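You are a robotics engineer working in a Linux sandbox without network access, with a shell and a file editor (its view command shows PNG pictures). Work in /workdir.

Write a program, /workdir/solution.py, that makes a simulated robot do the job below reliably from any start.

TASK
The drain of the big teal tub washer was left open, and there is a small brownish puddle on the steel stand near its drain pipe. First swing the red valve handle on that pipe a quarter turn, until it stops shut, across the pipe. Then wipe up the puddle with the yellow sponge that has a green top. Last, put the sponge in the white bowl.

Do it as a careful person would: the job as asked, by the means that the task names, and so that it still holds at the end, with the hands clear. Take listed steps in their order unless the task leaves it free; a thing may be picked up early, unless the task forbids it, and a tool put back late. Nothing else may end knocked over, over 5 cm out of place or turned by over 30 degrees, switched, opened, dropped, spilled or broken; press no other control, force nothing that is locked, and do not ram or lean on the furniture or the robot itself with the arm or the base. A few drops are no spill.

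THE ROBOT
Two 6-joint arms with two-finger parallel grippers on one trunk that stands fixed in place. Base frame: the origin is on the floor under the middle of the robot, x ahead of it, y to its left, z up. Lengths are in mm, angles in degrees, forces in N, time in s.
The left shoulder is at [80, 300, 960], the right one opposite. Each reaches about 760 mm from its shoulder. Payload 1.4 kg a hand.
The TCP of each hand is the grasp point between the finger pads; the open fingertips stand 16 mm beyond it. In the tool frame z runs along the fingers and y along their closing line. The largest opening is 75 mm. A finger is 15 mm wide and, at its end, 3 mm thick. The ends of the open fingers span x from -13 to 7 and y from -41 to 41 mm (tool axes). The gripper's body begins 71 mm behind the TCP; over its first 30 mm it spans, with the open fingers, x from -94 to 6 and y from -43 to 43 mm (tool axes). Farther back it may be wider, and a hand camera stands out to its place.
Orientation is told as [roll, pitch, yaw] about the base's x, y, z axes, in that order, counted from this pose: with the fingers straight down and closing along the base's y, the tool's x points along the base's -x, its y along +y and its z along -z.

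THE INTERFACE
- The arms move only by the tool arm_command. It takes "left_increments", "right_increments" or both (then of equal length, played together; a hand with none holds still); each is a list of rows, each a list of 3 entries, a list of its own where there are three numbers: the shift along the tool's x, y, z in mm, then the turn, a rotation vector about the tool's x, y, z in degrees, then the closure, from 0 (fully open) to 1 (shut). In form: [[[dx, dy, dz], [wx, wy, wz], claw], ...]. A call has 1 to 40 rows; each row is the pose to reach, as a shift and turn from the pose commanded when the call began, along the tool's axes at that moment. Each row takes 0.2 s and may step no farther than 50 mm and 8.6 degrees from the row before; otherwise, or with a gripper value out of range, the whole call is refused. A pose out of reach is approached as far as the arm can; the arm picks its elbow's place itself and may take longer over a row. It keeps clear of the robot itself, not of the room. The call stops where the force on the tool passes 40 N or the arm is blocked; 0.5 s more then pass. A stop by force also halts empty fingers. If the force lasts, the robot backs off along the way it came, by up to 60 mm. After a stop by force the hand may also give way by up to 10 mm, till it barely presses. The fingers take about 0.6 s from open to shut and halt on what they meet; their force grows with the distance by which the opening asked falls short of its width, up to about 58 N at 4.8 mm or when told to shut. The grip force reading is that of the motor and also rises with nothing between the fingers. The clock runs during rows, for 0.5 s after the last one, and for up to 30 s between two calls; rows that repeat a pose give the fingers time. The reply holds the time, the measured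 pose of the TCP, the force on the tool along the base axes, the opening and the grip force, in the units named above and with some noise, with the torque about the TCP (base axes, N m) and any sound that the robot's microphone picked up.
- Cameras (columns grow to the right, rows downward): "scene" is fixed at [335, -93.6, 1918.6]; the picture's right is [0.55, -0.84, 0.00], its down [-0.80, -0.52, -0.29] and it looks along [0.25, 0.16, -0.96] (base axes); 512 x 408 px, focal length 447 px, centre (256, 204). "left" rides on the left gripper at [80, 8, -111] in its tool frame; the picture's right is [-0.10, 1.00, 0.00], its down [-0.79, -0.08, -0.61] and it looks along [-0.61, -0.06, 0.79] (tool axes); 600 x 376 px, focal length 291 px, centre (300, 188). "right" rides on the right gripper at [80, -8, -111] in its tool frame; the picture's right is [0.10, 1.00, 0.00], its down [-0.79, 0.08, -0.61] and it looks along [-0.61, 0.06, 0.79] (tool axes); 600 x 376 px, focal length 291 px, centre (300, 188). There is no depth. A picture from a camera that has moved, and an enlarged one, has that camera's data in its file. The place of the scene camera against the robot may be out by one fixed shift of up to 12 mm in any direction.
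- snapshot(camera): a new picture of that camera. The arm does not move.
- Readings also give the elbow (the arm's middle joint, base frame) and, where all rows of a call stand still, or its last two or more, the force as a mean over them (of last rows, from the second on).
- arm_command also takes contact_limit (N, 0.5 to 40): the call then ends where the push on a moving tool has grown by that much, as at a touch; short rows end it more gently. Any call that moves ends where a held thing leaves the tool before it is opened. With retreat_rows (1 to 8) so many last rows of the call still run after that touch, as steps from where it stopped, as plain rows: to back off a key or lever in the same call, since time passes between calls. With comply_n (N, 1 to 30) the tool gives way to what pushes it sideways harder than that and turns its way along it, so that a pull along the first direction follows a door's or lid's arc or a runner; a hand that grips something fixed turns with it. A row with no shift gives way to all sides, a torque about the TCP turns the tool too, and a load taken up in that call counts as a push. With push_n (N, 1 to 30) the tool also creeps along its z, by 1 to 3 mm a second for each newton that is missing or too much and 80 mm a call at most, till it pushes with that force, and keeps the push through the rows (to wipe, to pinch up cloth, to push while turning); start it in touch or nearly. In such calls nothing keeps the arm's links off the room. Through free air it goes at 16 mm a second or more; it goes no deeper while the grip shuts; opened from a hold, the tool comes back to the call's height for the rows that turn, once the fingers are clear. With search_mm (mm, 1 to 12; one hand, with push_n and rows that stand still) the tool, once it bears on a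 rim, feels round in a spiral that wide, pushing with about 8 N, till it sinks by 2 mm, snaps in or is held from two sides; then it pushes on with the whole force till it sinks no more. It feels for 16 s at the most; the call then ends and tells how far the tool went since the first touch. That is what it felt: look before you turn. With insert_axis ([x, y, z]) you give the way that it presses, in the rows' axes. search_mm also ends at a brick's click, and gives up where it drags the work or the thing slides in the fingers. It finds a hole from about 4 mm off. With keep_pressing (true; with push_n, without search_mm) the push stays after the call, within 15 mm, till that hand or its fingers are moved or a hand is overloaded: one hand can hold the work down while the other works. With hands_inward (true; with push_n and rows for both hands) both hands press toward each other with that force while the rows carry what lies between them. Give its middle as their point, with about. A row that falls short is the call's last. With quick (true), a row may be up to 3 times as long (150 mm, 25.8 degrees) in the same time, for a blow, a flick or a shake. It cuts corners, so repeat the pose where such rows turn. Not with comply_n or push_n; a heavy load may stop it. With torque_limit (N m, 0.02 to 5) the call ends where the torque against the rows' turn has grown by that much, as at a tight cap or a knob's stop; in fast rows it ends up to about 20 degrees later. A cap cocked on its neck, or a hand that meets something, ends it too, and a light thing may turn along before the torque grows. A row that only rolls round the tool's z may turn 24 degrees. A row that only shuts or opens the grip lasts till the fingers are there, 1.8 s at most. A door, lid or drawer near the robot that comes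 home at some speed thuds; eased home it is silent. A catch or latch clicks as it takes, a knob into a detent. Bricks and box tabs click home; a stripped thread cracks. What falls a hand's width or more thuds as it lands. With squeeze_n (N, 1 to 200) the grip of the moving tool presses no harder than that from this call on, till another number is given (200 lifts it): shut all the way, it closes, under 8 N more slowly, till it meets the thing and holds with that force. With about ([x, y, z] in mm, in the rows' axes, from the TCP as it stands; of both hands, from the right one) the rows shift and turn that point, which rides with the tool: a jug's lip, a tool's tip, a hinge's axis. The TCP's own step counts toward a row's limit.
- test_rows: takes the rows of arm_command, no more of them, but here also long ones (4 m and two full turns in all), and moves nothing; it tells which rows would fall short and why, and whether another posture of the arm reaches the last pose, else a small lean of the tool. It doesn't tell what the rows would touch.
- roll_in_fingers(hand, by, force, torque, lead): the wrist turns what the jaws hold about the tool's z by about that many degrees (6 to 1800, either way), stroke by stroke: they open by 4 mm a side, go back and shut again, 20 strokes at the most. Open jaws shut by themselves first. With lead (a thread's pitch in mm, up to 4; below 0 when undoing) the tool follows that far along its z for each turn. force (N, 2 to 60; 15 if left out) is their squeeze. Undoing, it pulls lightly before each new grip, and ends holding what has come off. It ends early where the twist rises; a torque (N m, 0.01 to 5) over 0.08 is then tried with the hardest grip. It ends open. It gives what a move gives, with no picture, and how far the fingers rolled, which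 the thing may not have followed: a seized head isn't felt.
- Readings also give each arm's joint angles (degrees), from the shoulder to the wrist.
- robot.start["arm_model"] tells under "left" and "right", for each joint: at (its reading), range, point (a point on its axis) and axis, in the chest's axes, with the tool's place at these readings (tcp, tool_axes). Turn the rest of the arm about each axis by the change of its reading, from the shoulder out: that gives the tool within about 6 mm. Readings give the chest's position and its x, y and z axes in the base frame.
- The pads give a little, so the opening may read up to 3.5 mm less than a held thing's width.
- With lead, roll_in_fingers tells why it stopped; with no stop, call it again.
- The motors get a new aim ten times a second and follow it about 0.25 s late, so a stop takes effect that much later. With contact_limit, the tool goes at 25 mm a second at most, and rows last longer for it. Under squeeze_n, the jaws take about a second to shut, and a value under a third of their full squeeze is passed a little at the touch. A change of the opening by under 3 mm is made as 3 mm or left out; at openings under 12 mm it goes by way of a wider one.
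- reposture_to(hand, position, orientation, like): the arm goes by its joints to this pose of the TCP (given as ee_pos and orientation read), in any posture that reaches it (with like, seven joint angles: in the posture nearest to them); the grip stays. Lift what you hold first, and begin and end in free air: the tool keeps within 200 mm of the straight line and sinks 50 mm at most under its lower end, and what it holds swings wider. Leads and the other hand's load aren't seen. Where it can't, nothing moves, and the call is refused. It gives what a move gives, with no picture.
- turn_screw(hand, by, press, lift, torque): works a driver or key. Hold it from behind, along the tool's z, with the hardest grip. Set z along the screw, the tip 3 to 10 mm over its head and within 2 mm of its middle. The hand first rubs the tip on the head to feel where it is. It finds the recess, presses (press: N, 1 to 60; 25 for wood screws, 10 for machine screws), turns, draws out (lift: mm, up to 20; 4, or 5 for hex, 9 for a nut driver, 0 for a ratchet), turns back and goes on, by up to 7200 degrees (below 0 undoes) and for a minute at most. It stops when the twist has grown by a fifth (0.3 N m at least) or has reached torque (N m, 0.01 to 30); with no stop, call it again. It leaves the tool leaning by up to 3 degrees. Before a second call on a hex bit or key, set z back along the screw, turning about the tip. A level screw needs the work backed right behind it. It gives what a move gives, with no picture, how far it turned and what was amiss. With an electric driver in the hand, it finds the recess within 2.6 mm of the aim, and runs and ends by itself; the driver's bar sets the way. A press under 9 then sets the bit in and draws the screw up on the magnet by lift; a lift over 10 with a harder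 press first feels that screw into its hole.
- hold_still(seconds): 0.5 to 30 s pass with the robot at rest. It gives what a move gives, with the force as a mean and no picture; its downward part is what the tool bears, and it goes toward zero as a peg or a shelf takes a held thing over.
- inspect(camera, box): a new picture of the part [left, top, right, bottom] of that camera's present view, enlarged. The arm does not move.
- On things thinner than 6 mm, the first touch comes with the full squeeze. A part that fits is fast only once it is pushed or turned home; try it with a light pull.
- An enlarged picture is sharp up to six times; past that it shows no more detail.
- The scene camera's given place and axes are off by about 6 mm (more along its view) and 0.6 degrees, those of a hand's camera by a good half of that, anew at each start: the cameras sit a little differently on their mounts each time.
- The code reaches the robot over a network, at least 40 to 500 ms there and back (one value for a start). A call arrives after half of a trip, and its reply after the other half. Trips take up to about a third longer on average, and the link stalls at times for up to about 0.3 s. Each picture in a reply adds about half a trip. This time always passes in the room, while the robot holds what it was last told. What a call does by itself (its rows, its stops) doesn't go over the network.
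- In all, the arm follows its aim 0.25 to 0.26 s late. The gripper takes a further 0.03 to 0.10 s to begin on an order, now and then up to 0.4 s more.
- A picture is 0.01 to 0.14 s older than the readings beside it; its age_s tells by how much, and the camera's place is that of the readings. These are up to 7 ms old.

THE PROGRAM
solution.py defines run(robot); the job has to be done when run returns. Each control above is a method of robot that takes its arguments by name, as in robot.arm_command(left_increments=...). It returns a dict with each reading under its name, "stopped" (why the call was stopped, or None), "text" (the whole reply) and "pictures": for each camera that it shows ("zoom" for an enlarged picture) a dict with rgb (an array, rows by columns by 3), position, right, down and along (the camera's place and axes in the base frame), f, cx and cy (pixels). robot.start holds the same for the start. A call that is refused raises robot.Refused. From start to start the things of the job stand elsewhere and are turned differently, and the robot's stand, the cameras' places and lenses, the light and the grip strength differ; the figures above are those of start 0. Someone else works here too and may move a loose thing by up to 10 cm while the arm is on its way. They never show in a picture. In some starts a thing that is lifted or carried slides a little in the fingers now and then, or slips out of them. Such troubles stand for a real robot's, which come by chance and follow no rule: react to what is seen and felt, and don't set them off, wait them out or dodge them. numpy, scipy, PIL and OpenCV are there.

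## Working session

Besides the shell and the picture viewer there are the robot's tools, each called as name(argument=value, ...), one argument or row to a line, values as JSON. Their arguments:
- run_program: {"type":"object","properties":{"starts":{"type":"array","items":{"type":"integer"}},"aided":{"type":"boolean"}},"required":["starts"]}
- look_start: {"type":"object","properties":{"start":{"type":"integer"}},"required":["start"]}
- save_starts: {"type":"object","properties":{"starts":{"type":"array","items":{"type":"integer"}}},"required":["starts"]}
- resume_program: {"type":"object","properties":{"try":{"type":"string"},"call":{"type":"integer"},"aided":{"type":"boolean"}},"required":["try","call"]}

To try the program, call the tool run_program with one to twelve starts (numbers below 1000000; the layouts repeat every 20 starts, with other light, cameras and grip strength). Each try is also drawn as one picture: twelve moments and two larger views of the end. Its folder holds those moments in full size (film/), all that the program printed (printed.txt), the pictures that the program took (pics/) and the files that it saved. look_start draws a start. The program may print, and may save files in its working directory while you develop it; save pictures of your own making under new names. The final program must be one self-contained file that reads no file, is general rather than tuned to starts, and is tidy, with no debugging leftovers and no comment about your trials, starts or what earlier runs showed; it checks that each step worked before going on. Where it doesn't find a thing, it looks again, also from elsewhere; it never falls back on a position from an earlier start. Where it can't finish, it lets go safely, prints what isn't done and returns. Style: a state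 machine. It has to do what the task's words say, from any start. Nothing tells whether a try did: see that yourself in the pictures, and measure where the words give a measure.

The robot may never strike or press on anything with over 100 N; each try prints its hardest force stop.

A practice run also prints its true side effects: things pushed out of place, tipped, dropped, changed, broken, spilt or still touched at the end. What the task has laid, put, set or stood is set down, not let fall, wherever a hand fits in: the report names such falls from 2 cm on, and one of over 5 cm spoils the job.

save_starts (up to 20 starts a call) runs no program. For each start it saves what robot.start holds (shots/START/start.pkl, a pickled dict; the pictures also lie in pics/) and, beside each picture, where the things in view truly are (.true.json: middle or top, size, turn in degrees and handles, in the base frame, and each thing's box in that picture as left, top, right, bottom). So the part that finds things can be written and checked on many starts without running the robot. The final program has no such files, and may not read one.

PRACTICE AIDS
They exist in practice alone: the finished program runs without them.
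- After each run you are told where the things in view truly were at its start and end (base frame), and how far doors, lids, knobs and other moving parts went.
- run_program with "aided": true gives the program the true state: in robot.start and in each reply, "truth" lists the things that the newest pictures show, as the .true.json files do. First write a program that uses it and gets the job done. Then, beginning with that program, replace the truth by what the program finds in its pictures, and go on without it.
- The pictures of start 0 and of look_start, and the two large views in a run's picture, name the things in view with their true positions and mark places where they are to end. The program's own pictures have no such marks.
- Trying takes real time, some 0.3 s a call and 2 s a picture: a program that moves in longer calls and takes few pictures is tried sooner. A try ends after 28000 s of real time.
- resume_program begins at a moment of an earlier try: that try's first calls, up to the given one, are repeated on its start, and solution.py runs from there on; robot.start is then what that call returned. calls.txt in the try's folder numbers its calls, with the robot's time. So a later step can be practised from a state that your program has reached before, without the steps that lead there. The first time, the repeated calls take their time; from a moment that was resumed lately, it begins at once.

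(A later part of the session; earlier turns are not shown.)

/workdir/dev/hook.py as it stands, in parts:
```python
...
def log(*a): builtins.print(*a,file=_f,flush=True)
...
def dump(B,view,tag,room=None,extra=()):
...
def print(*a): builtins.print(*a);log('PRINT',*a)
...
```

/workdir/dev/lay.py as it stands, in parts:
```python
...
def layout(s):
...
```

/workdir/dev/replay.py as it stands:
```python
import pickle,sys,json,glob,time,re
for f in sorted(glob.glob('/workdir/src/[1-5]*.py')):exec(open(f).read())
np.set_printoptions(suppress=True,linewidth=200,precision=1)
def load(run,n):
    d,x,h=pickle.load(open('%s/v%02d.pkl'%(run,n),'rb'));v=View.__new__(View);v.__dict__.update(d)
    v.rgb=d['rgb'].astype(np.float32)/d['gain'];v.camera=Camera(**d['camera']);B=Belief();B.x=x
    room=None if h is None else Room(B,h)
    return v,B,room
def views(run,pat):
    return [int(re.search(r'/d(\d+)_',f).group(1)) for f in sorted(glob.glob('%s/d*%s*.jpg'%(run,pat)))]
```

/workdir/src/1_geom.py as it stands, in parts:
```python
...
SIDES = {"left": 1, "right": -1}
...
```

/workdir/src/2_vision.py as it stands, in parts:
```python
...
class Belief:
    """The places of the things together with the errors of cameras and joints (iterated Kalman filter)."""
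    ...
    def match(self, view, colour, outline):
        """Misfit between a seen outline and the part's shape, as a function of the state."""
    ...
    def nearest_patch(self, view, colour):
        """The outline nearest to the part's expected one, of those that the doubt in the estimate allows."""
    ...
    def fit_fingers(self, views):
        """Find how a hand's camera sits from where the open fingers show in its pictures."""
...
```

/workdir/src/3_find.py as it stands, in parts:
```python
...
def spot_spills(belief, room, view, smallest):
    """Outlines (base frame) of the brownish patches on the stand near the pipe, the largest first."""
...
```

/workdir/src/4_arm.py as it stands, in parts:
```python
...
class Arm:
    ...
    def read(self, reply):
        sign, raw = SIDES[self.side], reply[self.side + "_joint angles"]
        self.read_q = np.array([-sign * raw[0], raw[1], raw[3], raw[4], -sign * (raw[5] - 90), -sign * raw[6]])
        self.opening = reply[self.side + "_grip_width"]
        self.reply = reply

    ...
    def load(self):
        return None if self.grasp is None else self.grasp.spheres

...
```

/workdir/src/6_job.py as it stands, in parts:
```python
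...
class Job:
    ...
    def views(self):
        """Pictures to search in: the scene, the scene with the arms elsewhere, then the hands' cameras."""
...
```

run_program(
  starts=[3,20,22,23,24,25,27,28,30,33,35,36],
  aided=true,
)

```text
start 3: the program ran to its end; ended at 98 s after 62 calls; force stops 0; side effects: sponge was laid on the spill, not wiped over it; picture: runs/016_start3/film.png
truly, at the start (base frame, mm): washer drain valve middle [723.0, -180.0, 919.0], turned to 90.0 degrees (shut 0.0, open 90.0); sponge middle [628.0, 84.0, 878.0]; enamel bowl middle [810.0, 204.0, 890.0], turned -89.0 degrees; steel beaker middle [640.0, 500.0, 912.0], turned -180.0 degrees; steel beaker middle [640.0, 630.0, 912.0], turned -90.0 degrees
truly, at the end (base frame, mm): washer drain valve middle [723.0, -180.0, 919.0], turned to 90.0 degrees (shut 0.0, open 90.0); sponge middle [628.0, 84.0, 878.0]; enamel bowl middle [810.0, 204.0, 890.0], turned -89.0 degrees; steel beaker middle [640.0, 500.0, 912.0], turned -180.0 degrees; steel beaker middle [640.0, 630.0, 912.0], turned -90.0 degrees
truly, parts that move: washer drain valve turns from 0 (shut) to 90 (open) degrees: 90 at the start, 90 to 90 on the way, 90 at the end; washer lid turns from 0 (shut) to 92 (open) degrees: -0 at the start, -0 to -0 on the way, -0 at the end; steriliser door turns from 0 (shut) to 105 (open) degrees: 0 at the start, 0 to 0 on the way, 0 at the end; steriliser key slides from 0 (shut) to 3 (open) mm: -0 at the start, -0 to -0 on the way, -0 at the end
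Not done: shutting the valve, wiping up the puddle, putting the sponge in the bowl

start 20: the program ran to its end; ended at 104 s after 62 calls; force stops 0; side effects: sponge was laid on the spill, not wiped over it; picture: runs/016_start20/film.png
truly, at the start (base frame, mm): washer drain valve middle [673.0, -180.0, 919.0], turned to 90.0 degrees (shut 0.0, open 90.0); sponge middle [529.0, 144.0, 878.0]; enamel bowl middle [687.0, 308.0, 890.0], turned -119.0 degrees; steel beaker middle [590.0, 500.0, 912.0], turned -180.0 degrees; blue flannel middle [633.0, -672.0, 865.0], its own corners [[533.0, -568.0, 865.0], [527.0, -765.0, 865.0], [726.0, -772.0, 865.0], [731.0, -575.0, 865.0]], 100% lying open
truly, at the end (base frame, mm): washer drain valve middle [673.0, -180.0, 919.0], turned to 90.0 degrees (shut 0.0, open 90.0); sponge middle [529.0, 144.0, 878.0]; enamel bowl middle [687.0, 308.0, 890.0], turned -119.0 degrees; steel beaker middle [590.0, 500.0, 912.0], turned -180.0 degrees; blue flannel middle [633.0, -672.0, 865.0], its own corners [[533.0, -568.0, 865.0], [527.0, -765.0, 865.0], [726.0, -772.0, 865.0], [731.0, -575.0, 865.0]], 100% lying open
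truly, parts that move: washer drain valve turns from 0 (shut) to 90 (open) degrees: 90 at the start, 90 to 90 on the way, 90 at the end; steriliser door turns from 0 (shut) to 105 (open) degrees: 0 at the start, 0 to 0 on the way, 0 at the end; washer lid turns from 0 (shut) to 92 (open) degrees: -0 at the start, -0 to -0 on the way, -0 at the end; steriliser key slides from 0 (shut) to 3 (open) mm: -0 at the start, -0 to -0 on the way, -0 at the end
Not done: shutting the valve, wiping up the puddle, putting the sponge in the bowl

start 22: the program ran to its end; ended at 102 s after 62 calls; force stops 0; side effects: sponge was laid on the spill, not wiped over it; picture: runs/016_start22/film.png
truly, at the start (base frame, mm): washer drain valve middle [673.0, -80.0, 919.0], turned to 90.0 degrees (shut 0.0, open 90.0); sponge middle [617.0, 246.0, 878.0]; enamel bowl middle [672.0, 446.0, 890.0], turned 149.0 degrees; blue flannel middle [633.0, -572.0, 865.0], its own corners [[533.0, -468.0, 865.0], [527.0, -665.0, 865.0], [726.0, -672.0, 865.0], [731.0, -475.0, 865.0]], 100% lying open; steel beaker middle [590.0, 600.0, 912.0], turned -180.0 degrees; steriliser door middle [834.0, 345.0, 987.0], turned to 0.0 degrees (shut 0.0, open 105.0)
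truly, at the end (base frame, mm): washer drain valve middle [673.0, -80.0, 919.0], turned to 90.0 degrees (shut 0.0, open 90.0); sponge middle [617.0, 246.0, 878.0]; enamel bowl middle [672.0, 446.0, 890.0], turned 149.0 degrees; steel beaker middle [590.0, 600.0, 912.0], turned -180.0 degrees; blue flannel middle [633.0, -572.0, 865.0], its own corners [[533.0, -468.0, 865.0], [527.0, -665.0, 865.0], [726.0, -672.0, 865.0], [731.0, -475.0, 865.0]], 100% lying open; steel beaker middle [590.0, 730.0, 912.0], turned -90.0 degrees
truly, parts that move: washer drain valve turns from 0 (shut) to 90 (open) degrees: 90 at the start, 90 to 90 on the way, 90 at the end; steriliser door turns from 0 (shut) to 105 (open) degrees: 0 at the start, 0 to 0 on the way, 0 at the end; washer lid turns from 0 (shut) to 92 (open) degrees: -0 at the start, -0 to -0 on the way, -0 at the end; steriliser key slides from 0 (shut) to 3 (open) mm: -0 at the start, -0 to -0 on the way, -0 at the end
Not done: shutting the valve, wiping up the puddle, putting the sponge in the bowl

start 23: the program ran to its end; ended at 105 s after 64 calls; force stops 0; side effects: sponge was laid on the spill, not wiped over it; picture: runs/016_start23/film.png
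truly, at the start (base frame, mm): washer drain valve middle [723.0, -180.0, 919.0], turned to 90.0 degrees (shut 0.0, open 90.0); sponge middle [628.0, 84.0, 878.0]; enamel bowl middle [810.0, 204.0, 890.0], turned -89.0 degrees; steel beaker middle [640.0, 500.0, 912.0], turned -180.0 degrees; steel beaker middle [640.0, 630.0, 912.0], turned -90.0 degrees
truly, at the end (base frame, mm): washer drain valve middle [723.0, -180.0, 919.0], turned to 90.0 degrees (shut 0.0, open 90.0); sponge middle [628.0, 84.0, 878.0]; enamel bowl middle [810.0, 204.0, 890.0], turned -89.0 degrees; steel beaker middle [640.0, 500.0, 912.0], turned -180.0 degrees; steel beaker middle [640.0, 630.0, 912.0], turned -90.0 degrees
truly, parts that move: washer drain valve turns from 0 (shut) to 90 (open) degrees: 90 at the start, 90 to 90 on the way, 90 at the end; steriliser door turns from 0 (shut) to 105 (open) degrees: 0 at the start, 0 to 0 on the way, 0 at the end; washer lid turns from 0 (shut) to 92 (open) degrees: -0 at the start, -0 to -0 on the way, -0 at the end; steriliser key slides from 0 (shut) to 3 (open) mm: -0 at the start, -0 to -0 on the way, -0 at the end
Not done: shutting the valve, wiping up the puddle, putting the sponge in the bowl

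start 24: the program ran to its end; ended at 102 s after 62 calls; force stops 0; side effects: sponge was laid on the spill, not wiped over it; picture: runs/016_start24/film.png
truly, at the start (base frame, mm): washer drain valve middle [723.0, -80.0, 919.0], turned to 90.0 degrees (shut 0.0, open 90.0); sponge middle [584.0, 156.0, 878.0]; enamel bowl middle [790.0, 362.0, 890.0], turned 169.0 degrees; steel beaker middle [640.0, 600.0, 912.0], turned -180.0 degrees; blue flannel middle [683.0, -572.0, 865.0], its own corners [[583.0, -468.0, 865.0], [577.0, -665.0, 865.0], [776.0, -672.0, 865.0], [781.0, -475.0, 865.0]], 100% lying open
truly, at the end (base frame, mm): washer drain valve middle [723.0, -80.0, 919.0], turned to 90.0 degrees (shut 0.0, open 90.0); sponge middle [584.0, 156.0, 878.0]; enamel bowl middle [790.0, 362.0, 890.0], turned 169.0 degrees; steel beaker middle [640.0, 600.0, 912.0], turned -180.0 degrees; blue flannel middle [683.0, -572.0, 865.0], its own corners [[583.0, -468.0, 865.0], [577.0, -665.0, 865.0], [776.0, -672.0, 865.0], [781.0, -475.0, 865.0]], 100% lying open
truly, parts that move: washer drain valve turns from 0 (shut) to 90 (open) degrees: 90 at the start, 90 to 90 on the way, 90 at the end; washer lid turns from 0 (shut) to 92 (open) degrees: -0 at the start, -0 to -0 on the way, -0 at the end; steriliser door turns from 0 (shut) to 105 (open) degrees: 0 at the start, 0 to 0 on the way, 0 at the end; steriliser key slides from 0 (shut) to 3 (open) mm: -0 at the start, -0 to -0 on the way, -0 at the end
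Not done: shutting the valve, wiping up the puddle, putting the sponge in the bowl

start 25: the program ran to its end; ended at 121 s after 62 calls; force stops 0; side effects: sponge was laid on the spill, not wiped over it; picture: runs/016_start25/film.png
truly, at the start (base frame, mm): washer drain valve middle [723.0, -130.0, 919.0], turned to 90.0 degrees (shut 0.0, open 90.0); sponge middle [788.0, 101.0, 878.0]; enamel bowl middle [635.0, 188.0, 890.0], turned 104.0 degrees; steel beaker middle [640.0, 550.0, 912.0], turned -180.0 degrees; blue flannel middle [683.0, -622.0, 865.0], its own corners [[583.0, -518.0, 865.0], [577.0, -715.0, 865.0], [776.0, -722.0, 865.0], [781.0, -525.0, 865.0]], 100% lying open
truly, at the end (base frame, mm): washer drain valve middle [723.0, -130.0, 919.0], turned to 90.0 degrees (shut 0.0, open 90.0); sponge middle [788.0, 101.0, 878.0]; enamel bowl middle [635.0, 188.0, 890.0], turned 104.0 degrees
truly, parts that move: washer drain valve turns from 0 (shut) to 90 (open) degrees: 90 at the start, 90 to 90 on the way, 90 at the end; washer lid turns from 0 (shut) to 92 (open) degrees: -0 at the start, -0 to -0 on the way, -0 at the end; steriliser door turns from 0 (shut) to 105 (open) degrees: 0 at the start, 0 to 0 on the way, 0 at the end
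Not done: shutting the valve, wiping up the puddle, putting the sponge in the bowl

start 27: the program ran to its end; ended at 124 s after 62 calls; force stops 0; side effects: sponge was laid on the spill, not wiped over it; picture: runs/016_start27/film.png
truly, at the start (base frame, mm): washer drain valve middle [623.0, -180.0, 919.0], turned to 90.0 degrees (shut 0.0, open 90.0); sponge middle [643.0, 79.0, 878.0]; enamel bowl middle [645.0, 278.0, 890.0], turned 86.0 degrees; steel beaker middle [540.0, 500.0, 912.0], turned -180.0 degrees; steriliser door middle [784.0, 245.0, 987.0], turned to 0.0 degrees (shut 0.0, open 105.0); blue flannel middle [583.0, -672.0, 865.0], its own corners [[483.0, -568.0, 865.0], [477.0, -765.0, 865.0], [676.0, -772.0, 865.0], [681.0, -575.0, 865.0]], 100% lying open
truly, at the end (base frame, mm): washer drain valve middle [623.0, -180.0, 919.0], turned to 90.0 degrees (shut 0.0, open 90.0); sponge middle [643.0, 79.0, 878.0]; enamel bowl middle [645.0, 278.0, 890.0], turned 86.0 degrees; steel beaker middle [540.0, 500.0, 912.0], turned -180.0 degrees; blue flannel middle [583.0, -672.0, 865.0], its own corners [[483.0, -568.0, 865.0], [477.0, -765.0, 865.0], [676.0, -772.0, 865.0], [681.0, -575.0, 865.0]], 100% lying open
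truly, parts that move: washer drain valve turns from 0 (shut) to 90 (open) degrees: 90 at the start, 90 to 90 on the way, 90 at the end; steriliser door turns from 0 (shut) to 105 (open) degrees: 0 at the start, 0 to 0 on the way, 0 at the end; washer lid turns from 0 (shut) to 92 (open) degrees: -0 at the start, -0 to -0 on the way, -0 at the end; steriliser key slides from 0 (shut) to 3 (open) mm: -0 at the start, -0 to -0 on the way, -0 at the end
Not done: shutting the valve, wiping up the puddle, putting the sponge in the bowl

start 28: the program ran to its end; ended at 100 s after 62 calls; force stops 0; side effects: sponge was laid on the spill, not wiped over it; picture: runs/016_start28/film.png
truly, at the start (base frame, mm): washer drain valve middle [673.0, -130.0, 919.0], turned to 90.0 degrees (shut 0.0, open 90.0); sponge middle [601.0, 148.0, 878.0]; enamel bowl middle [641.0, 391.0, 890.0], turned -123.0 degrees; steel beaker middle [590.0, 550.0, 912.0], turned -180.0 degrees; blue flannel middle [633.0, -622.0, 865.0], its own corners [[533.0, -518.0, 865.0], [527.0, -715.0, 865.0], [726.0, -722.0, 865.0], [731.0, -525.0, 865.0]], 100% lying open; steel beaker middle [590.0, 680.0, 912.0], turned -90.0 degrees; steriliser door middle [834.0, 295.0, 987.0], turned to 0.0 degrees (shut 0.0, open 105.0)
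truly, at the end (base frame, mm): washer drain valve middle [673.0, -130.0, 919.0], turned to 90.0 degrees (shut 0.0, open 90.0); sponge middle [601.0, 148.0, 878.0]; enamel bowl middle [641.0, 391.0, 890.0], turned -123.0 degrees; steel beaker middle [590.0, 550.0, 912.0], turned -180.0 degrees; steel beaker middle [590.0, 680.0, 912.0], turned -90.0 degrees; blue flannel middle [633.0, -622.0, 865.0], its own corners [[533.0, -518.0, 865.0], [527.0, -715.0, 865.0], [726.0, -722.0, 865.0], [731.0, -525.0, 865.0]], 100% lying open
truly, parts that move: washer drain valve turns from 0 (shut) to 90 (open) degrees: 90 at the start, 90 to 90 on the way, 90 at the end; steriliser door turns from 0 (shut) to 105 (open) degrees: 0 at the start, 0 to 0 on the way, 0 at the end; washer lid turns from 0 (shut) to 92 (open) degrees: -0 at the start, -0 to -0 on the way, -0 at the end; steriliser key slides from 0 (shut) to 3 (open) mm: -0 at the start, -0 to -0 on the way, -0 at the end
Not done: shutting the valve, wiping up the puddle, putting the sponge in the bowl

start 30: the program ran to its end; ended at 119 s after 64 calls; force stops 0; side effects: sponge was laid on the spill, not wiped over it; picture: runs/016_start30/film.png
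truly, at the start (base frame, mm): washer drain valve middle [623.0, -130.0, 919.0], turned to 90.0 degrees (shut 0.0, open 90.0); sponge middle [648.0, 167.0, 878.0]; enamel bowl middle [655.0, 406.0, 890.0], turned -29.0 degrees; steel beaker middle [540.0, 550.0, 912.0], turned -180.0 degrees; blue flannel middle [583.0, -622.0, 865.0], its own corners [[483.0, -518.0, 865.0], [477.0, -715.0, 865.0], [676.0, -722.0, 865.0], [681.0, -525.0, 865.0]], 100% lying open; steriliser door middle [784.0, 295.0, 987.0], turned to 0.0 degrees (shut 0.0, open 105.0); steel beaker middle [540.0, 680.0, 912.0], turned -90.0 degrees; washing tablet middle [780.0, 100.0, 869.0], turned -90.0 degrees
truly, at the end (base frame, mm): washer drain valve middle [623.0, -130.0, 919.0], turned to 90.0 degrees (shut 0.0, open 90.0); sponge middle [648.0, 167.0, 878.0]; enamel bowl middle [655.0, 406.0, 890.0], turned -29.0 degrees; steel beaker middle [540.0, 550.0, 912.0], turned -180.0 degrees; blue flannel middle [583.0, -622.0, 865.0], its own corners [[483.0, -518.0, 865.0], [477.0, -715.0, 865.0], [676.0, -722.0, 865.0], [681.0, -525.0, 865.0]], 100% lying open; steel beaker middle [540.0, 680.0, 912.0], turned -90.0 degrees
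truly, parts that move: washer drain valve turns from 0 (shut) to 90 (open) degrees: 90 at the start, 90 to 90 on the way, 90 at the end; steriliser door turns from 0 (shut) to 105 (open) degrees: 0 at the start, 0 to 0 on the way, 0 at the end; washer lid turns from 0 (shut) to 92 (open) degrees: -0 at the start, -0 to -0 on the way, -0 at the end; steriliser key slides from 0 (shut) to 3 (open) mm: -0 at the start, -0 to -0 on the way, -0 at the end
Not done: shutting the valve, wiping up the puddle, putting the sponge in the bowl

start 33: the program ran to its end; ended at 137 s after 62 calls; force stops 0; side effects: sponge was laid on the spill, not wiped over it; picture: runs/016_start33/film.png
truly, at the start (base frame, mm): washer drain valve middle [673.0, -180.0, 919.0], turned to 90.0 degrees (shut 0.0, open 90.0); sponge middle [539.0, 128.0, 878.0]; enamel bowl middle [723.0, 270.0, 890.0], turned -35.0 degrees; steel beaker middle [590.0, 500.0, 912.0], turned -180.0 degrees; steel beaker middle [590.0, 630.0, 912.0], turned -90.0 degrees; blue flannel middle [633.0, -672.0, 865.0], its own corners [[533.0, -568.0, 865.0], [527.0, -765.0, 865.0], [726.0, -772.0, 865.0], [731.0, -575.0, 865.0]], 100% lying open
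truly, at the end (base frame, mm): washer drain valve middle [673.0, -180.0, 919.0], turned to 90.0 degrees (shut 0.0, open 90.0); sponge middle [539.0, 128.0, 878.0]; enamel bowl middle [723.0, 270.0, 890.0], turned -35.0 degrees; steel beaker middle [590.0, 500.0, 912.0], turned -180.0 degrees; steel beaker middle [590.0, 630.0, 912.0], turned -90.0 degrees; blue flannel middle [633.0, -672.0, 865.0], its own corners [[533.0, -568.0, 865.0], [527.0, -765.0, 865.0], [726.0, -772.0, 865.0], [731.0, -575.0, 865.0]], 100% lying open
truly, parts that move: washer drain valve turns from 0 (shut) to 90 (open) degrees: 90 at the start, 90 to 90 on the way, 90 at the end; steriliser door turns from 0 (shut) to 105 (open) degrees: 0 at the start, 0 to 0 on the way, 0 at the end; washer lid turns from 0 (shut) to 92 (open) degrees: -0 at the start, -0 to -0 on the way, -0 at the end; steriliser key slides from 0 (shut) to 3 (open) mm: -0 at the start, -0 to -0 on the way, -0 at the end
Not done: shutting the valve, wiping up the puddle, putting the sponge in the bowl

start 35: the program ran to its end; ended at 107 s after 62 calls; force stops 0; side effects: sponge was laid on the spill, not wiped over it; picture: runs/016_start35/film.png
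truly, at the start (base frame, mm): washer drain valve middle [673.0, -80.0, 919.0], turned to 90.0 degrees (shut 0.0, open 90.0); sponge middle [564.0, 238.0, 878.0]; enamel bowl middle [730.0, 355.0, 890.0], turned -145.0 degrees; steel beaker middle [590.0, 600.0, 912.0], turned -180.0 degrees; blue flannel middle [633.0, -572.0, 865.0], its own corners [[533.0, -468.0, 865.0], [527.0, -665.0, 865.0], [726.0, -672.0, 865.0], [731.0, -475.0, 865.0]], 100% lying open
truly, at the end (base frame, mm): washer drain valve middle [673.0, -80.0, 919.0], turned to 90.0 degrees (shut 0.0, open 90.0); sponge middle [564.0, 238.0, 878.0]; enamel bowl middle [730.0, 355.0, 890.0], turned -145.0 degrees; steel beaker middle [590.0, 600.0, 912.0], turned -180.0 degrees; blue flannel middle [633.0, -572.0, 865.0], its own corners [[533.0, -468.0, 865.0], [527.0, -665.0, 865.0], [726.0, -672.0, 865.0], [731.0, -475.0, 865.0]], 100% lying open; steel beaker middle [590.0, 730.0, 912.0], turned -90.0 degrees
truly, parts that move: washer drain valve turns from 0 (shut) to 90 (open) degrees: 90 at the start, 90 to 90 on the way, 90 at the end; steriliser door turns from 0 (shut) to 105 (open) degrees: 0 at the start, 0 to 0 on the way, 0 at the end; washer lid turns from 0 (shut) to 92 (open) degrees: -0 at the start, -0 to -0 on the way, -0 at the end; steriliser key slides from 0 (shut) to 3 (open) mm: -0 at the start, -0 to -0 on the way, -0 at the end
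Not done: shutting the valve, wiping up the puddle, putting the sponge in the bowl

start 36: the program ran to its end; ended at 120 s after 62 calls; force stops 0; side effects: sponge was laid on the spill, not wiped over it; picture: runs/016_start36/film.png
truly, at the start (base frame, mm): washer drain valve middle [623.0, -130.0, 919.0], turned to 90.0 degrees (shut 0.0, open 90.0); sponge middle [527.0, 245.0, 878.0]; enamel bowl middle [646.0, 396.0, 890.0], turned 104.0 degrees; steel beaker middle [540.0, 550.0, 912.0], turned -180.0 degrees; blue flannel middle [583.0, -622.0, 865.0], its own corners [[483.0, -518.0, 865.0], [477.0, -715.0, 865.0], [676.0, -722.0, 865.0], [681.0, -525.0, 865.0]], 100% lying open; steriliser door middle [784.0, 295.0, 987.0], turned to 0.0 degrees (shut 0.0, open 105.0); washing tablet middle [780.0, 100.0, 869.0], turned -90.0 degrees
truly, at the end (base frame, mm): washer drain valve middle [623.0, -130.0, 919.0], turned to 90.0 degrees (shut 0.0, open 90.0); sponge middle [527.0, 245.0, 878.0]; enamel bowl middle [646.0, 396.0, 890.0], turned 104.0 degrees; steel beaker middle [540.0, 550.0, 912.0], turned -180.0 degrees; blue flannel middle [583.0, -622.0, 865.0], its own corners [[483.0, -518.0, 865.0], [477.0, -715.0, 865.0], [676.0, -722.0, 865.0], [681.0, -525.0, 865.0]], 100% lying open
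truly, parts that move: washer drain valve turns from 0 (shut) to 90 (open) degrees: 90 at the start, 90 to 90 on the way, 90 at the end; steriliser door turns from 0 (shut) to 105 (open) degrees: 0 at the start, 0 to 0 on the way, 0 at the end; washer lid turns from 0 (shut) to 92 (open) degrees: -0 at the start, -0 to -0 on the way, -0 at the end; steriliser key slides from 0 (shut) to 3 (open) mm: -0 at the start, -0 to -0 on the way, -0 at the end
Not done: shutting the valve, wiping up the puddle, putting the sponge in the bowl
```

```bash
cd /workdir; cat > dev/t_b6.py <<'E'
exec(open('dev/t_batch.py').read().split("if __name__=='__main__'")[0])
from multiprocessing import Pool
def one(a):
    run,side=a;s=int(run.split('start')[1])%20;T,room,_,b=layout(s)
    V={n:load(run,n) for n in views(run,'')};sc=[n for n in V if V[n][0].source=='scene'];H=[V[n] for n in V if V[n][0].source==side]
    if not H:return
    v,Bv,rv=V[sc[-1]];sp=spot_spills(Bv,rv,v,200)[0];shape=(sp-sp.mean(0))[::8]
    B=Belief();B.x[:]=H[-1][1].x;B.shapes['brown']=shape;B.cov*=.01
    M=[]
    for v,Bv,rv in H:
        for c in('red','brown','green','yellow'):
            o=B.nearest_patch(v,c)
            m=None if o is None else B.match(v,c,o)
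            if m and abs(m(B.x)).mean()<4:M.append((v.n,c,m))
    F=Belief();F.fit_fingers([h[0] for h in H]);pm=B.part[side+' mount'];p=B.part[side];Lm=np.linalg.cholesky(np.linalg.inv(F.cov[pm,pm])).T
    x0=B.x.copy();x0[B.part['valve']]=T['valve'];x0[B.part['top']]=862;x0[B.part['sponge']]=T['sponge'];x0[B.part['puddle']]=T['puddle']
    ps,pp=B.part['sponge'],B.part['puddle']
    def res(z,split=False):
        x=x0.copy();x[p]=z[:6];x[pm]=z[6:12];x[pp]+=z[12:14];x[ps]+=z[14:17];r=[m(x) for _,_,m in M]
        return r if split else np.r_[np.concatenate(r),z[:6]/10,Lm@(z[6:12]-F.x[pm]),z[12:14]/3,z[14:17]/[.6,.6,1.5]]
    S=least_squares(res,np.r_[B.x[p],F.x[pm],np.zeros(5)],loss='soft_l1');z=S.x;sd=np.sqrt(np.diag(np.linalg.inv(S.jac.T@S.jac)))
    r=res(z,True);L=open(run+'/log.txt').read()
    return z[:6],'%s %s dq %s sd %s mount %s res %.2f max %.1f n %d ekf %s'%(run[9:].ljust(8),side[0],z[:6],sd[:6],z[6:12],np.mean([abs(a).mean() for a in r]),max(abs(a).mean() for a in r),len(r),B.x[p])
R=[r for r in Pool(8).map(one,[(r,s) for r in sorted(glob.glob('runs/016*')) for s in SIDES]) if r]
for z,l in R:print(l)
Z=np.array([z for z,l in R]);print(Z.mean(0),Z.std(0));np.set_printoptions(precision=2);print(np.corrcoef(Z.T));pickle.dump(Z,open('dev/dq.pkl','wb'))
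E
nproc; time python dev/t_b6.py; grep -c "False \[" runs/016*/log.txt
```

```text
2
start20  l dq [ 1.   0.7  0.4  0.2  2.2 -1.1] sd [0.1 0.3 0.6 0.4 0.1 0.3] mount [-6.   1.2 -3.   0.  -0.4 -0.1] res 0.39 max 0.7 n 17 ekf [ 0.9  0.3  0.7 -0.3  1.7 -1. ]
start20  r dq [-0.7  1.6 -2.   2.  -0.7  4.7] sd [0.1 0.4 0.7 0.5 0.1 0.3] mount [-2.6  3.9 -6.5 -0.   0.3 -0.3] res 0.79 max 2.5 n 20 ekf [-0.9 -0.1  0.5  1.3 -0.2  4.3]
start22  l dq [ 1.3  1.3 -1.2  2.8  0.9 -0.1] sd [0.1 0.3 0.7 0.5 0.1 0.3] mount [-2.1 -1.2  1.7  0.5  0.2  0.1] res 0.49 max 1.0 n 15 ekf [ 0.3  0.5  0.3  2.1  0.7 -0.1]
start22  r dq [-0.4  0.3  0.3 -0.8 -1.4 -2.6] sd [0.1 0.2 0.5 0.4 0.1 0.3] mount [-1.   1.8 -4.1  0.2 -0.  -0.2] res 0.76 max 3.0 n 19 ekf [ 0.1 -0.2  0.6 -0.2 -1.7 -3.3]
start23  l dq [ 0.4  1.9 -2.4  2.7  0.1  3.5] sd [0.1 0.3 0.7 0.5 0.1 0.3] mount [-0.8  1.1 -9.   0.2  0.1  0. ] res 0.58 max 3.9 n 20 ekf [ 0.1  1.6 -2.3  2.5 -0.2  3.6]
start23  r dq [ -2.7   7.7 -11.2  14.5  -4.   -3. ] sd [0.1 0.4 0.8 0.5 0.2 0.3] mount [-13.1  12.5   5.6   1.7   1.1  -0.2] res 0.79 max 1.6 n 22 ekf [-3.   1.   1.4  8.1 -2.4 -2. ]
start24  l dq [ 0.1 -1.   3.4 -4.9  1.7 -2.5] sd [0.1 0.3 0.7 0.6 0.1 0.3] mount [ 1.8  1.  -8.8 -0.  -0.9  0.1] res 0.59 max 1.4 n 21 ekf [ 0.2  1.1 -1.6 -2.8  1.5 -1.7]
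start24  r dq [ 0.7 -1.1  2.9 -3.3  0.6 -4.7] sd [0.1 0.2 0.4 0.3 0.2 0.4] mount [ 6.  -2.3 -1.8  0.2 -0.5  0.2] res 0.62 max 1.2 n 23 ekf [-0.8  0.6 -0.  -1.6  0.8 -5.1]
start25  l dq [ 1.2  1.4 -1.7  2.7  1.7  3.6] sd [0.1 0.3 0.7 0.5 0.1 0.3] mount [-3.2  0.9  2.1  0.   0.1  0.1] res 0.66 max 2.1 n 19 ekf [1.2 0.6 0.2 1.9 1.2 3.9]
start25  r dq [ 0.1 -0.9  2.7 -3.4 -0.8 -4.1] sd [0.1 0.2 0.5 0.4 0.1 0.3] mount [-3.2  1.3  3.3  0.1 -0.7 -0. ] res 0.67 max 1.4 n 23 ekf [ 1.2 -0.5  1.  -2.3 -0.6 -3.9]
start27  l dq [ 0.3  0.6 -0.8  0.9  0.3  4.8] sd [0.1 0.3 0.7 0.5 0.2 0.3] mount [ 0.5  2.2 -1.8  0.1  0.3  0.1] res 0.71 max 1.3 n 19 ekf [ 0.3  0.6  0.2 -0.2 -0.1  5.2]
start27  r dq [-0.8  0.4 -0.5  0.8 -0.9  5.2] sd [0.1 0.3 0.5 0.3 0.1 0.3] mount [ 6.5 -1.6 -5.5 -0.1 -0.4  0.1] res 0.61 max 2.8 n 22 ekf [-0.5 -0.3  1.3 -0.2 -0.3  5.8]
start28  l dq [ 0.5 -0.3  1.9 -2.2  1.7  0.7] sd [0.1 0.3 0.7 0.5 0.1 0.3] mount [-0.8  1.7 -8.5  0.2  0.1  0. ] res 0.50 max 1.0 n 19 ekf [ 0.4  0.2  0.5 -1.6  1.1  0.7]
start28  r dq [ 0.7  0.8 -0.8  1.1  2.4 -0.3] sd [0.1 0.3 0.5 0.3 0.1 0.3] mount [ 5.1 -2.1 -3.3  0.3 -0.2  0. ] res 0.57 max 1.1 n 21 ekf [ 0.4  0.1  0.7  0.6  2.7 -0.4]
start3   l dq [ 0.5  2.1 -2.7  3.  -0.   3.5] sd [0.1 0.3 0.6 0.4 0.2 0.4] mount [-0.8  2.6 -0.7  0.4  0.4  0. ] res 0.54 max 2.3 n 20 ekf [ 0.3  1.  -0.7  1.9 -0.3  3.8]
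start3   r dq [-2.4  6.9 -9.5 13.  -2.7 -3. ] sd [0.1 0.3 0.6 0.4 0.2 0.4] mount [-8.   1.7  1.1 -0.1  0.9 -0.1] res 1.12 max 4.2 n 23 ekf [-2.9  1.6 -0.2  9.5 -3.  -2.4]
start30  l dq [-1.3 -1.3  3.2 -4.6 -2.2 -0.1] sd [0.1 0.4 0.6 0.4 0.2 0.3] mount [ 0.1 -2.5 -3.1  0.1 -0.3  0.3] res 0.69 max 2.1 n 18 ekf [-0.7  0.4  0.4 -3.5 -2.4 -0.3]
start30  r dq [-0.9 -0.8  2.4 -2.  -2.1  3. ] sd [0.1 0.2 0.5 0.3 0.1 0.3] mount [-2.4  2.9 -4.   0.2 -0.3 -0.1] res 0.52 max 2.9 n 17 ekf [-1.1 -0.1  0.5 -1.  -1.7  3.3]
start33  l dq [ 0.1  1.7 -2.   2.  -0.9 -2.5] sd [0.1 0.4 0.8 0.5 0.2 0.3] mount [-5.9  0.1 -1.6 -0.4  0.3 -0.2] res 0.42 max 0.7 n 16 ekf [ 0.2  0.2  0.5  0.5 -1.7 -2.5]
start33  r dq [ 0.3  2.2 -3.7  4.   1.3 -0.5] sd [0.1 0.4 0.8 0.5 0.1 0.3] mount [ 4.1  1.7 -5.4  0.3  0.4 -0.2] res 0.79 max 3.1 n 20 ekf [ 0.3  0.6 -0.2  2.4  1.7 -0.7]
start35  l dq [0.6 0.7 0.3 0.7 0.  3.1] sd [0.1 0.3 0.5 0.4 0.1 0.3] mount [-8.3 -0.4 -3.8  0.2  0.8  0.2] res 0.47 max 0.8 n 19 ekf [-0.   0.1  0.6  1.3 -0.6  2.7]
start35  r dq [ 0.1 -1.2  2.3 -3.5  0.2  4.1] sd [0.1 0.2 0.5 0.4 0.2 0.3] mount [ 7.7 -2.7  1.  -0.3 -0.6  0.1] res 0.86 max 2.0 n 21 ekf [ 1.2  0.4 -0.8 -2.1  0.2  4.1]
start36  l dq [ 1.2  0.5 -0.2  1.   2.  -2.8] sd [0.1 0.3 0.5 0.4 0.2 0.3] mount [ 4.6  0.4 -4.6  0.4 -0.8  0.2] res 0.47 max 1.4 n 16 ekf [ 1.3  0.4 -0.6  0.8  2.  -2.7]
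start36  r dq [ 0.1  2.3 -3.7  3.5  1.1 -2.2] sd [0.1 0.3 0.5 0.4 0.2 0.4] mount [ 3.  -0.6 -2.4 -0.3  0.2 -0.2] res 0.78 max 2.6 n 18 ekf [-0.4 -0.4  1.1  1.5  1.  -3. ]
[ 0.   1.1 -0.9  1.2  0.   0.3] [1.  2.2 3.5 4.6 1.6 3.1]
[[ 1.   -0.55  0.52 -0.49  0.88  0.1 ]
 [-0.55  1.   -0.99  0.99 -0.43 -0.17]
 [ 0.52 -0.99  1.   -0.99  0.4   0.11]
 [-0.49  0.99 -0.99  1.   -0.4  -0.11]
 [ 0.88 -0.43  0.4  -0.4   1.    0.05]
 [ 0.1  -0.17  0.11 -0.11  0.05  1.  ]]
runs/016_start20/log.txt:0
runs/016_start22/log.txt:0
runs/016_start23/log.txt:0
runs/016_start24/log.txt:0
runs/016_start25/log.txt:1
runs/016_start27/log.txt:0
runs/016_start28/log.txt:0
runs/016_start3/log.txt:0
runs/016_start30/log.txt:1
runs/016_start33/log.txt:0
runs/016_start35/log.txt:0
runs/016_start36/log.txt:1
real	0m20.861s
user	0m34.678s
sys	0m2.739s
```

```bash
cd /workdir; python - <<'E'
import pickle,numpy as np
np.set_printoptions(precision=2,suppress=True)
Z=pickle.load(open('dev/dq.pkl','rb'))
for idx in([1,2,3],[0,4]):
    A=Z[:,idx];m=A.mean(0);u,s,vt=np.linalg.svd(A-m,full_matrices=False);print(m,s/np.sqrt(len(A)),vt,sep='\n')
A=Z[:,[1,2]];print('regress on j3');
for k in(1,2):
    c=np.polyfit(Z[:,3],Z[:,k],1);print(c,(Z[:,k]-np.polyval(c,Z[:,3])).std())
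c=np.polyfit(Z[:,4],Z[:,0],1);print(c,(Z[:,0]-np.polyval(c,Z[:,4])).std())
E
```

```text
[ 1.1  -0.94  1.24]
[6.16 0.4  0.27]
[[ 0.35 -0.57  0.74]
 [ 0.18 -0.74 -0.65]
 [ 0.92  0.36 -0.16]]
[0.01 0.02]
[1.88 0.42]
[[-0.51 -0.86]
 [ 0.86 -0.51]]
regress on j3
[0.47 0.51] 0.3341011888861356
[-0.77  0.01] 0.5029033475930251
[0.55 0.  ] 0.4819885329299573
```

```bash
cd /workdir; for s in 0 1 4 9 12; do echo start $s; awk '/== SHUT_VALVE/{p=1} /== CHECK_VALVE/{p=0} p' runs/013_start$s/log.txt | grep "^   [rl] t\|!!" | grep -v "w7[45]" | sed -n '3,22p' | cut -c1-125 | awk '{$1="";$3="";$4="";$5="";print}' | sed 's/^ *//' ; done 2>&1 | head -90
```

```text
start 0
t28    941.7] h-0 t48 miss [-0.2 -0.6 0.9] F [-2. -0. 1.] w36.0/0 v 90.0 pos -3
t30    921.7] h-0 t49 miss [ 2.2 -0.1 2.3] F [2. 2. 1.] w36.0/0 v 90.0 pos -0
t31    914.7] h-0 t48 miss [-2. 1.5 -4.7] F [13. 4. 0.] w36.0/0 v 90.0 pos 3
t32    922.5] h-0 t48 miss [ 0.3 -1.3 3.1] F [-3. 1. 1.] w36.0/0 v 90.0 pos -3
t32    921.4] h-0 t48 miss [-0.2 1. 2.1] F [-8. -1. -1.] w36.0/0 v 90.0 pos 2
t34    914.7] h-1 t48 miss [ 0.2 -1.1 -4.7] F [ 1. -1. 0.] w13.0/0 v 90.0 pos -2
t37    914.8] h-7 t45 miss [-0.7 -3.5 -4.7] F [ 1. 4. -0.] w14.5/20 v 73.8 pos -29
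t39    915. ] h-17 t42 miss [-0.3 -2.6 -4.7] F [ 4. 4. -0.] w16.1/33 v 46.1 pos -53
t42    916.2] h-25 t40 miss [ 0.2 -1.8 -3.7] F [18. 4. -0.] w17.0/38 v 20.0 pos -78
t44    916.8] h-33 t39 miss [ 1.4 -2.2 -3.3] F [12. 3. -2.] w17.3/52 v 1.2 pos -97
t45    916.2] h-34 t39 miss [-0. -1.4 -3.8] F [ 7. -0. -5.] w17.3/51 v 0.2 pos -100
t46    916.5] h-34 t38 miss [-0.7 -0.2 -3.5] F [ 7. -0. -5.] w17.3/50 v -0.0 pos -101
t48    916.2] h-33 t38 miss [-1.6 1. -3.9] F [23. 3. -2.] w17.3/51 v -0.0 pos -103
t49    915.3] h-33 t38 miss [-2.2 2.3 -4.8] F [19. 0. -4.] w17.3/51 v -0.0 pos -105
right    2 (right hand): the arm was blocked (hand on something outside); the commanded pose is now the mea
t50    917.2] h-33 t40 miss [0. 0. 0.] F [-4. -1. 1.] w17.3/51 v 0.0 pos -94
t52    917.5] h-33 t40 miss [-0.2 -1.1 0.3] F [-8. -1. -2.] w17.2/51 v 0.0 pos -94
t54    918.2] h-33 t40 miss [ 0.2 -1. 1. ] F [-8. -3. -2.] w36.2/0 v 0.0 pos -94
t56    945.3] h-33 t39 miss [ 0.2 -0.8 -2. ] F [11. 3. 1.] w36.2/0 v 0.0 pos -131
t57    987.3] h-33 t40 miss [ 1.7 -1.4 3.5] F [ 2. -0. -2.] w36.2/0 v 0.0 pos -146
start 1
t35    949.1] h-45 t36 miss [-0.8 0.5 -1.5] F [-0. 1. 1.] w36.0/0 v 90.0 pos -1
t36    925.5] h-45 t36 miss [ 1.5 0.5 -0.9] F [1. 1. 3.] w36.0/0 v 90.0 pos 3
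t38    924.2] h-45 t36 miss [ 0.8 -0. -2.2] F [1. 0. 2.] w12.9/0 v 90.0 pos 1
t41    923.6] h-51 t33 miss [ 0.9 0.7 -2.9] F [0. 4. 1.] w15.2/17 v 75.7 pos -20
t44    923.4] h-60 t30 miss [-0.9 1. -3.3] F [14. -6. 1.] w15.2/18 v 44.3 pos -52
t47    923.7] h-69 t27 miss [ 0.4 0.6 -3.1] F [12. -7. -1.] w16.2/23 v 18.5 pos -78
t49    925. ] h-76 t26 miss [ 2.2 0.3 -2. ] F [ 12. -10. -1.] w16.8/29 v -0.0 pos -98
t50    924.2] h-77 t25 miss [ 1.5 0.9 -2.7] F [ 12. -10. 1.] w16.8/29 v -0.0 pos -99
t52    923.9] h-77 t25 miss [ 0.9 1.3 -3. ] F [ 15. -13. 1.] w16.8/29 v -0.0 pos -101
t53    924.1] h-77 t25 miss [ 1. 2.2 -2.8] F [ 18. -15. 0.] w16.8/30 v -0.0 pos -102
t54    923.2] h-77 t25 miss [ 0.3 3.1 -3.7] F [ 17. -14. -0.] w16.8/30 v -0.0 pos -105
t56    922.9] h-77 t25 miss [-0.6 3.1 -4. ] F [ 19. -17. 1.] w16.8/30 v -0.0 pos -106
t58    924.6] h-75 t26 miss [ 6. -3.3 1.7] F [ 3. -3. 3.] w16.5/27 v -0.0 pos -92
t60    923.6] h-77 t26 miss [ 3.9 -1.7 0.7] F [-0. -0. 2.] w36.3/0 v 0.0 pos -98
t63    959.4] h-76 t26 miss [-0.6 -0.1 2.8] F [-1. -1. -4.] w36.3/0 v 0.0 pos -129
t64    999.4] h-76 t26 miss [-2. -1. 4.3] F [-1. -0. -4.] w36.3/0 v 0.0 pos -141
start 4
t27    h0 t68 miss [-0.6 0.5 -0.7] F [-8. -4. -1.] w35.9/0 v 90.0 pos 3
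t28    h-0 t68 miss [-0.1 0.7 0.4] F [-17. -6. -1.] w35.9/0 v 90.0 pos 1
t30    ] h0 t68 miss [-0.1 -1.5 -0.3] F [-8. -5. 0.] w18.9/43 v 89.4 pos -3
t32    h-6 t65 miss [ -0.3 -10.7 0.1] F [11. 7. 1.] w18.5/32 v 63.8 pos -39
t34    923.3] h-12 t62 miss [-0.3 -7.7 0.4] F [13. 5. -1.] w18.9/34 v 44.2 pos -58
t36    923.2] h-17 t60 miss [ 1.9 -2.6 0.1] F [16. 3. -0.] w19.6/38 v 28.1 pos -75
t37    923.1] h-21 t58 miss [ 4.5 -4.4 -0.1] F [ 8. -0. 0.] w20.0/56 v 14.7 pos -91
t38    923.6] h-22 t58 miss [ 3. -4.1 0.4] F [23. 6. 1.] w20.0/56 v 13.5 pos -93
t39    921.4] h-22 t57 miss [ 0.5 -3.7 -1.8] F [ 7. -2. -1.] w20.0/56 v 11.5 pos -98
t40    921.7] h-22 t57 miss [-0.1 -4.3 -1.6] F [20. 2. 0.] w20.0/56 v 11.0 pos -99
t42    923.8] h-23 t58 miss [ 1.5 -2.4 2.2] F [-6. -4. -0.] w19.2/51 v 8.8 pos -96
t43    923.5] h-23 t58 miss [ 1.8 -1.5 1.8] F [-6. -4. -0.] w35.9/0 v 8.8 pos -95
t45    h-23 t58 miss [1.2 0.2 1.8] F [3. 0. 0.] w35.9/0 v 8.8 pos -136
t46    h-23 t58 miss [1.2 0.6 3.4] F [-6. -3. -4.] w35.9/0 v 8.8 pos -153
t54    998.8] h19 t50 miss [ 0.5 -0.7 5.4] F [6. 1. 2.] w35.9/0 v 8.8 pos -162
t60    h-10 t53 miss [2. 1.5 5.8] F [-1. -0. 1.] w35.9/0 v 8.8 pos -118
t61    h-10 t52 miss [0.9 0.4 1. ] F [-8. -4. -2.] w35.9/0 v 8.8 pos -112
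t63    922.4] h-10 t52 miss [ 0.4 -0.2 -0.5] F [-17. -4. -1.] w35.9/0 v 8.8 pos -81
t64    921.1] h-10 t51 miss [-0.6 -0.2 -1.8] F [-5. -1. 0.] w18.1/34 v 8.8 pos -82
t66    h-7 t51 miss [-0.4 2.5 -1.2] F [15. 4. 0.] w18.1/34 v 8.8 pos -86
start 9
t34    941.5] h0 t40 miss [-0.1 -1.3 -5.4] F [-8. -3. -2.] w36.1/0 v 90.0 pos -5
t36    924. ] h1 t40 miss [0.4 0.9 0.4] F [-2. -1. -0.] w36.1/0 v 90.0 pos 2
t38    924.5] h-0 t40 miss [ 1.2 -2.3 1. ] F [-6. -2. -1.] w12.9/0 v 90.0 pos -4
t40    921.1] h-1 t37 miss [ 0.2 -3.9 -2.6] F [13. 9. -0.] w14.8/16 v 73.9 pos -29
t43    919.7] h-2 t34 miss [-0.2 -2.3 -4.3] F [2. 4. 0.] w16.3/26 v 47.5 pos -53
t47    921.5] h-4 t32 miss [ 0.6 -1.8 -2.7] F [ 9. 3. -1.] w17.5/34 v 24.6 pos -77
t50    923.9] h-4 t29 miss [-0.8 0.6 -0.4] F [16. 2. 1.] w17.9/36 v 3.0 pos -102
t51    924.1] h-4 t29 miss [-2.4 0.3 -0.3] F [16. 3. 1.] w17.9/35 v 1.5 pos -105
t52    923.4] h-4 t28 miss [-4.3 1.4 -1. ] F [ 6. -1. -2.] w17.5/35 v -0.0 pos -109
t53    923.2] h-4 t28 miss [-4.7 1.2 -1.2] F [15. 2. -2.] w17.5/35 v -0.0 pos -110
t56    925. ] h-4 t29 miss [ 3.8 -1.4 1.9] F [-6. -2. -5.] w17.1/33 v -0.0 pos -102
t58    921.8] h-5 t28 miss [-1.7 -2.1 -1.3] F [ 2. 0. -0.] w36.1/0 v -0.0 pos -111
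t60    956.3] h-5 t28 miss [ 1.2 -0.3 1.9] F [ 2. 0. -2.] w36.1/0 v -0.0 pos -130
t62    993.6] h-5 t28 miss [ 0.4 -0.4 1. ] F [-1. -0. -2.] w36.1/0 v -0.0 pos -139
start 12
t29    ] h46 t36 miss [ 0.3 0.5 -3.2] F [-2. 0. -1.] w36.0/0 v 90.0 pos 0
t31    h46 t36 miss [ 0.2 -0.1 -1.4] F [-2. -0. 0.] w36.0/0 v 90.0 pos -0
t32    h46 t36 miss [-0.9 2. -1.4] F [-1. -1. 2.] w13.0/0 v 90.0 pos 4
t34    h39 t32 miss [-2.1 -1.3 -1.9] F [-15. 6. -1.] w14.7/16 v 73.1 pos -23
t38    ] h32 t29 miss [-3.1 -0.5 -2.3] F [-6. 6. -0.] w15.6/24 v 44.9 pos -52
t41    h22 t26 miss [-3.2 1.2 -1.1] F [ 6. 5. -1.] w16.2/29 v 17.5 pos -79
t43    h15 t24 miss [-1.8 3.4 -1. ] F [10. 4. 2.] w16.6/32 v -0.0 pos -99
t44    ] h15 t24 miss [-3.4 2.4 -1.5] F [ 6. 8. -2.] w16.6/32 v -0.0 pos -103
t45    h15 t24 miss [-3.8 2.2 -1.7] F [12. 8. -0.] w16.6/32 v -0.0 pos -104
t46    ] h16 t25 miss [3.2 3. 1.1] F [ 4. -1. -2.] w16.3/30 v -0.0 pos -94
t48    h16 t23 miss [-2. 2.3 -0.3] F [ 0. -0. -2.] w36.3/0 v -0.0 pos -105
t50    h16 t24 miss [0.8 0.4 3.6] F [11. 1. 2.] w36.3/0 v -0.0 pos -134
t51    h16 t23 miss [0.1 0.1 1.1] F [-5. 1. -5.] w36.3/0 v -0.0 pos -150
```

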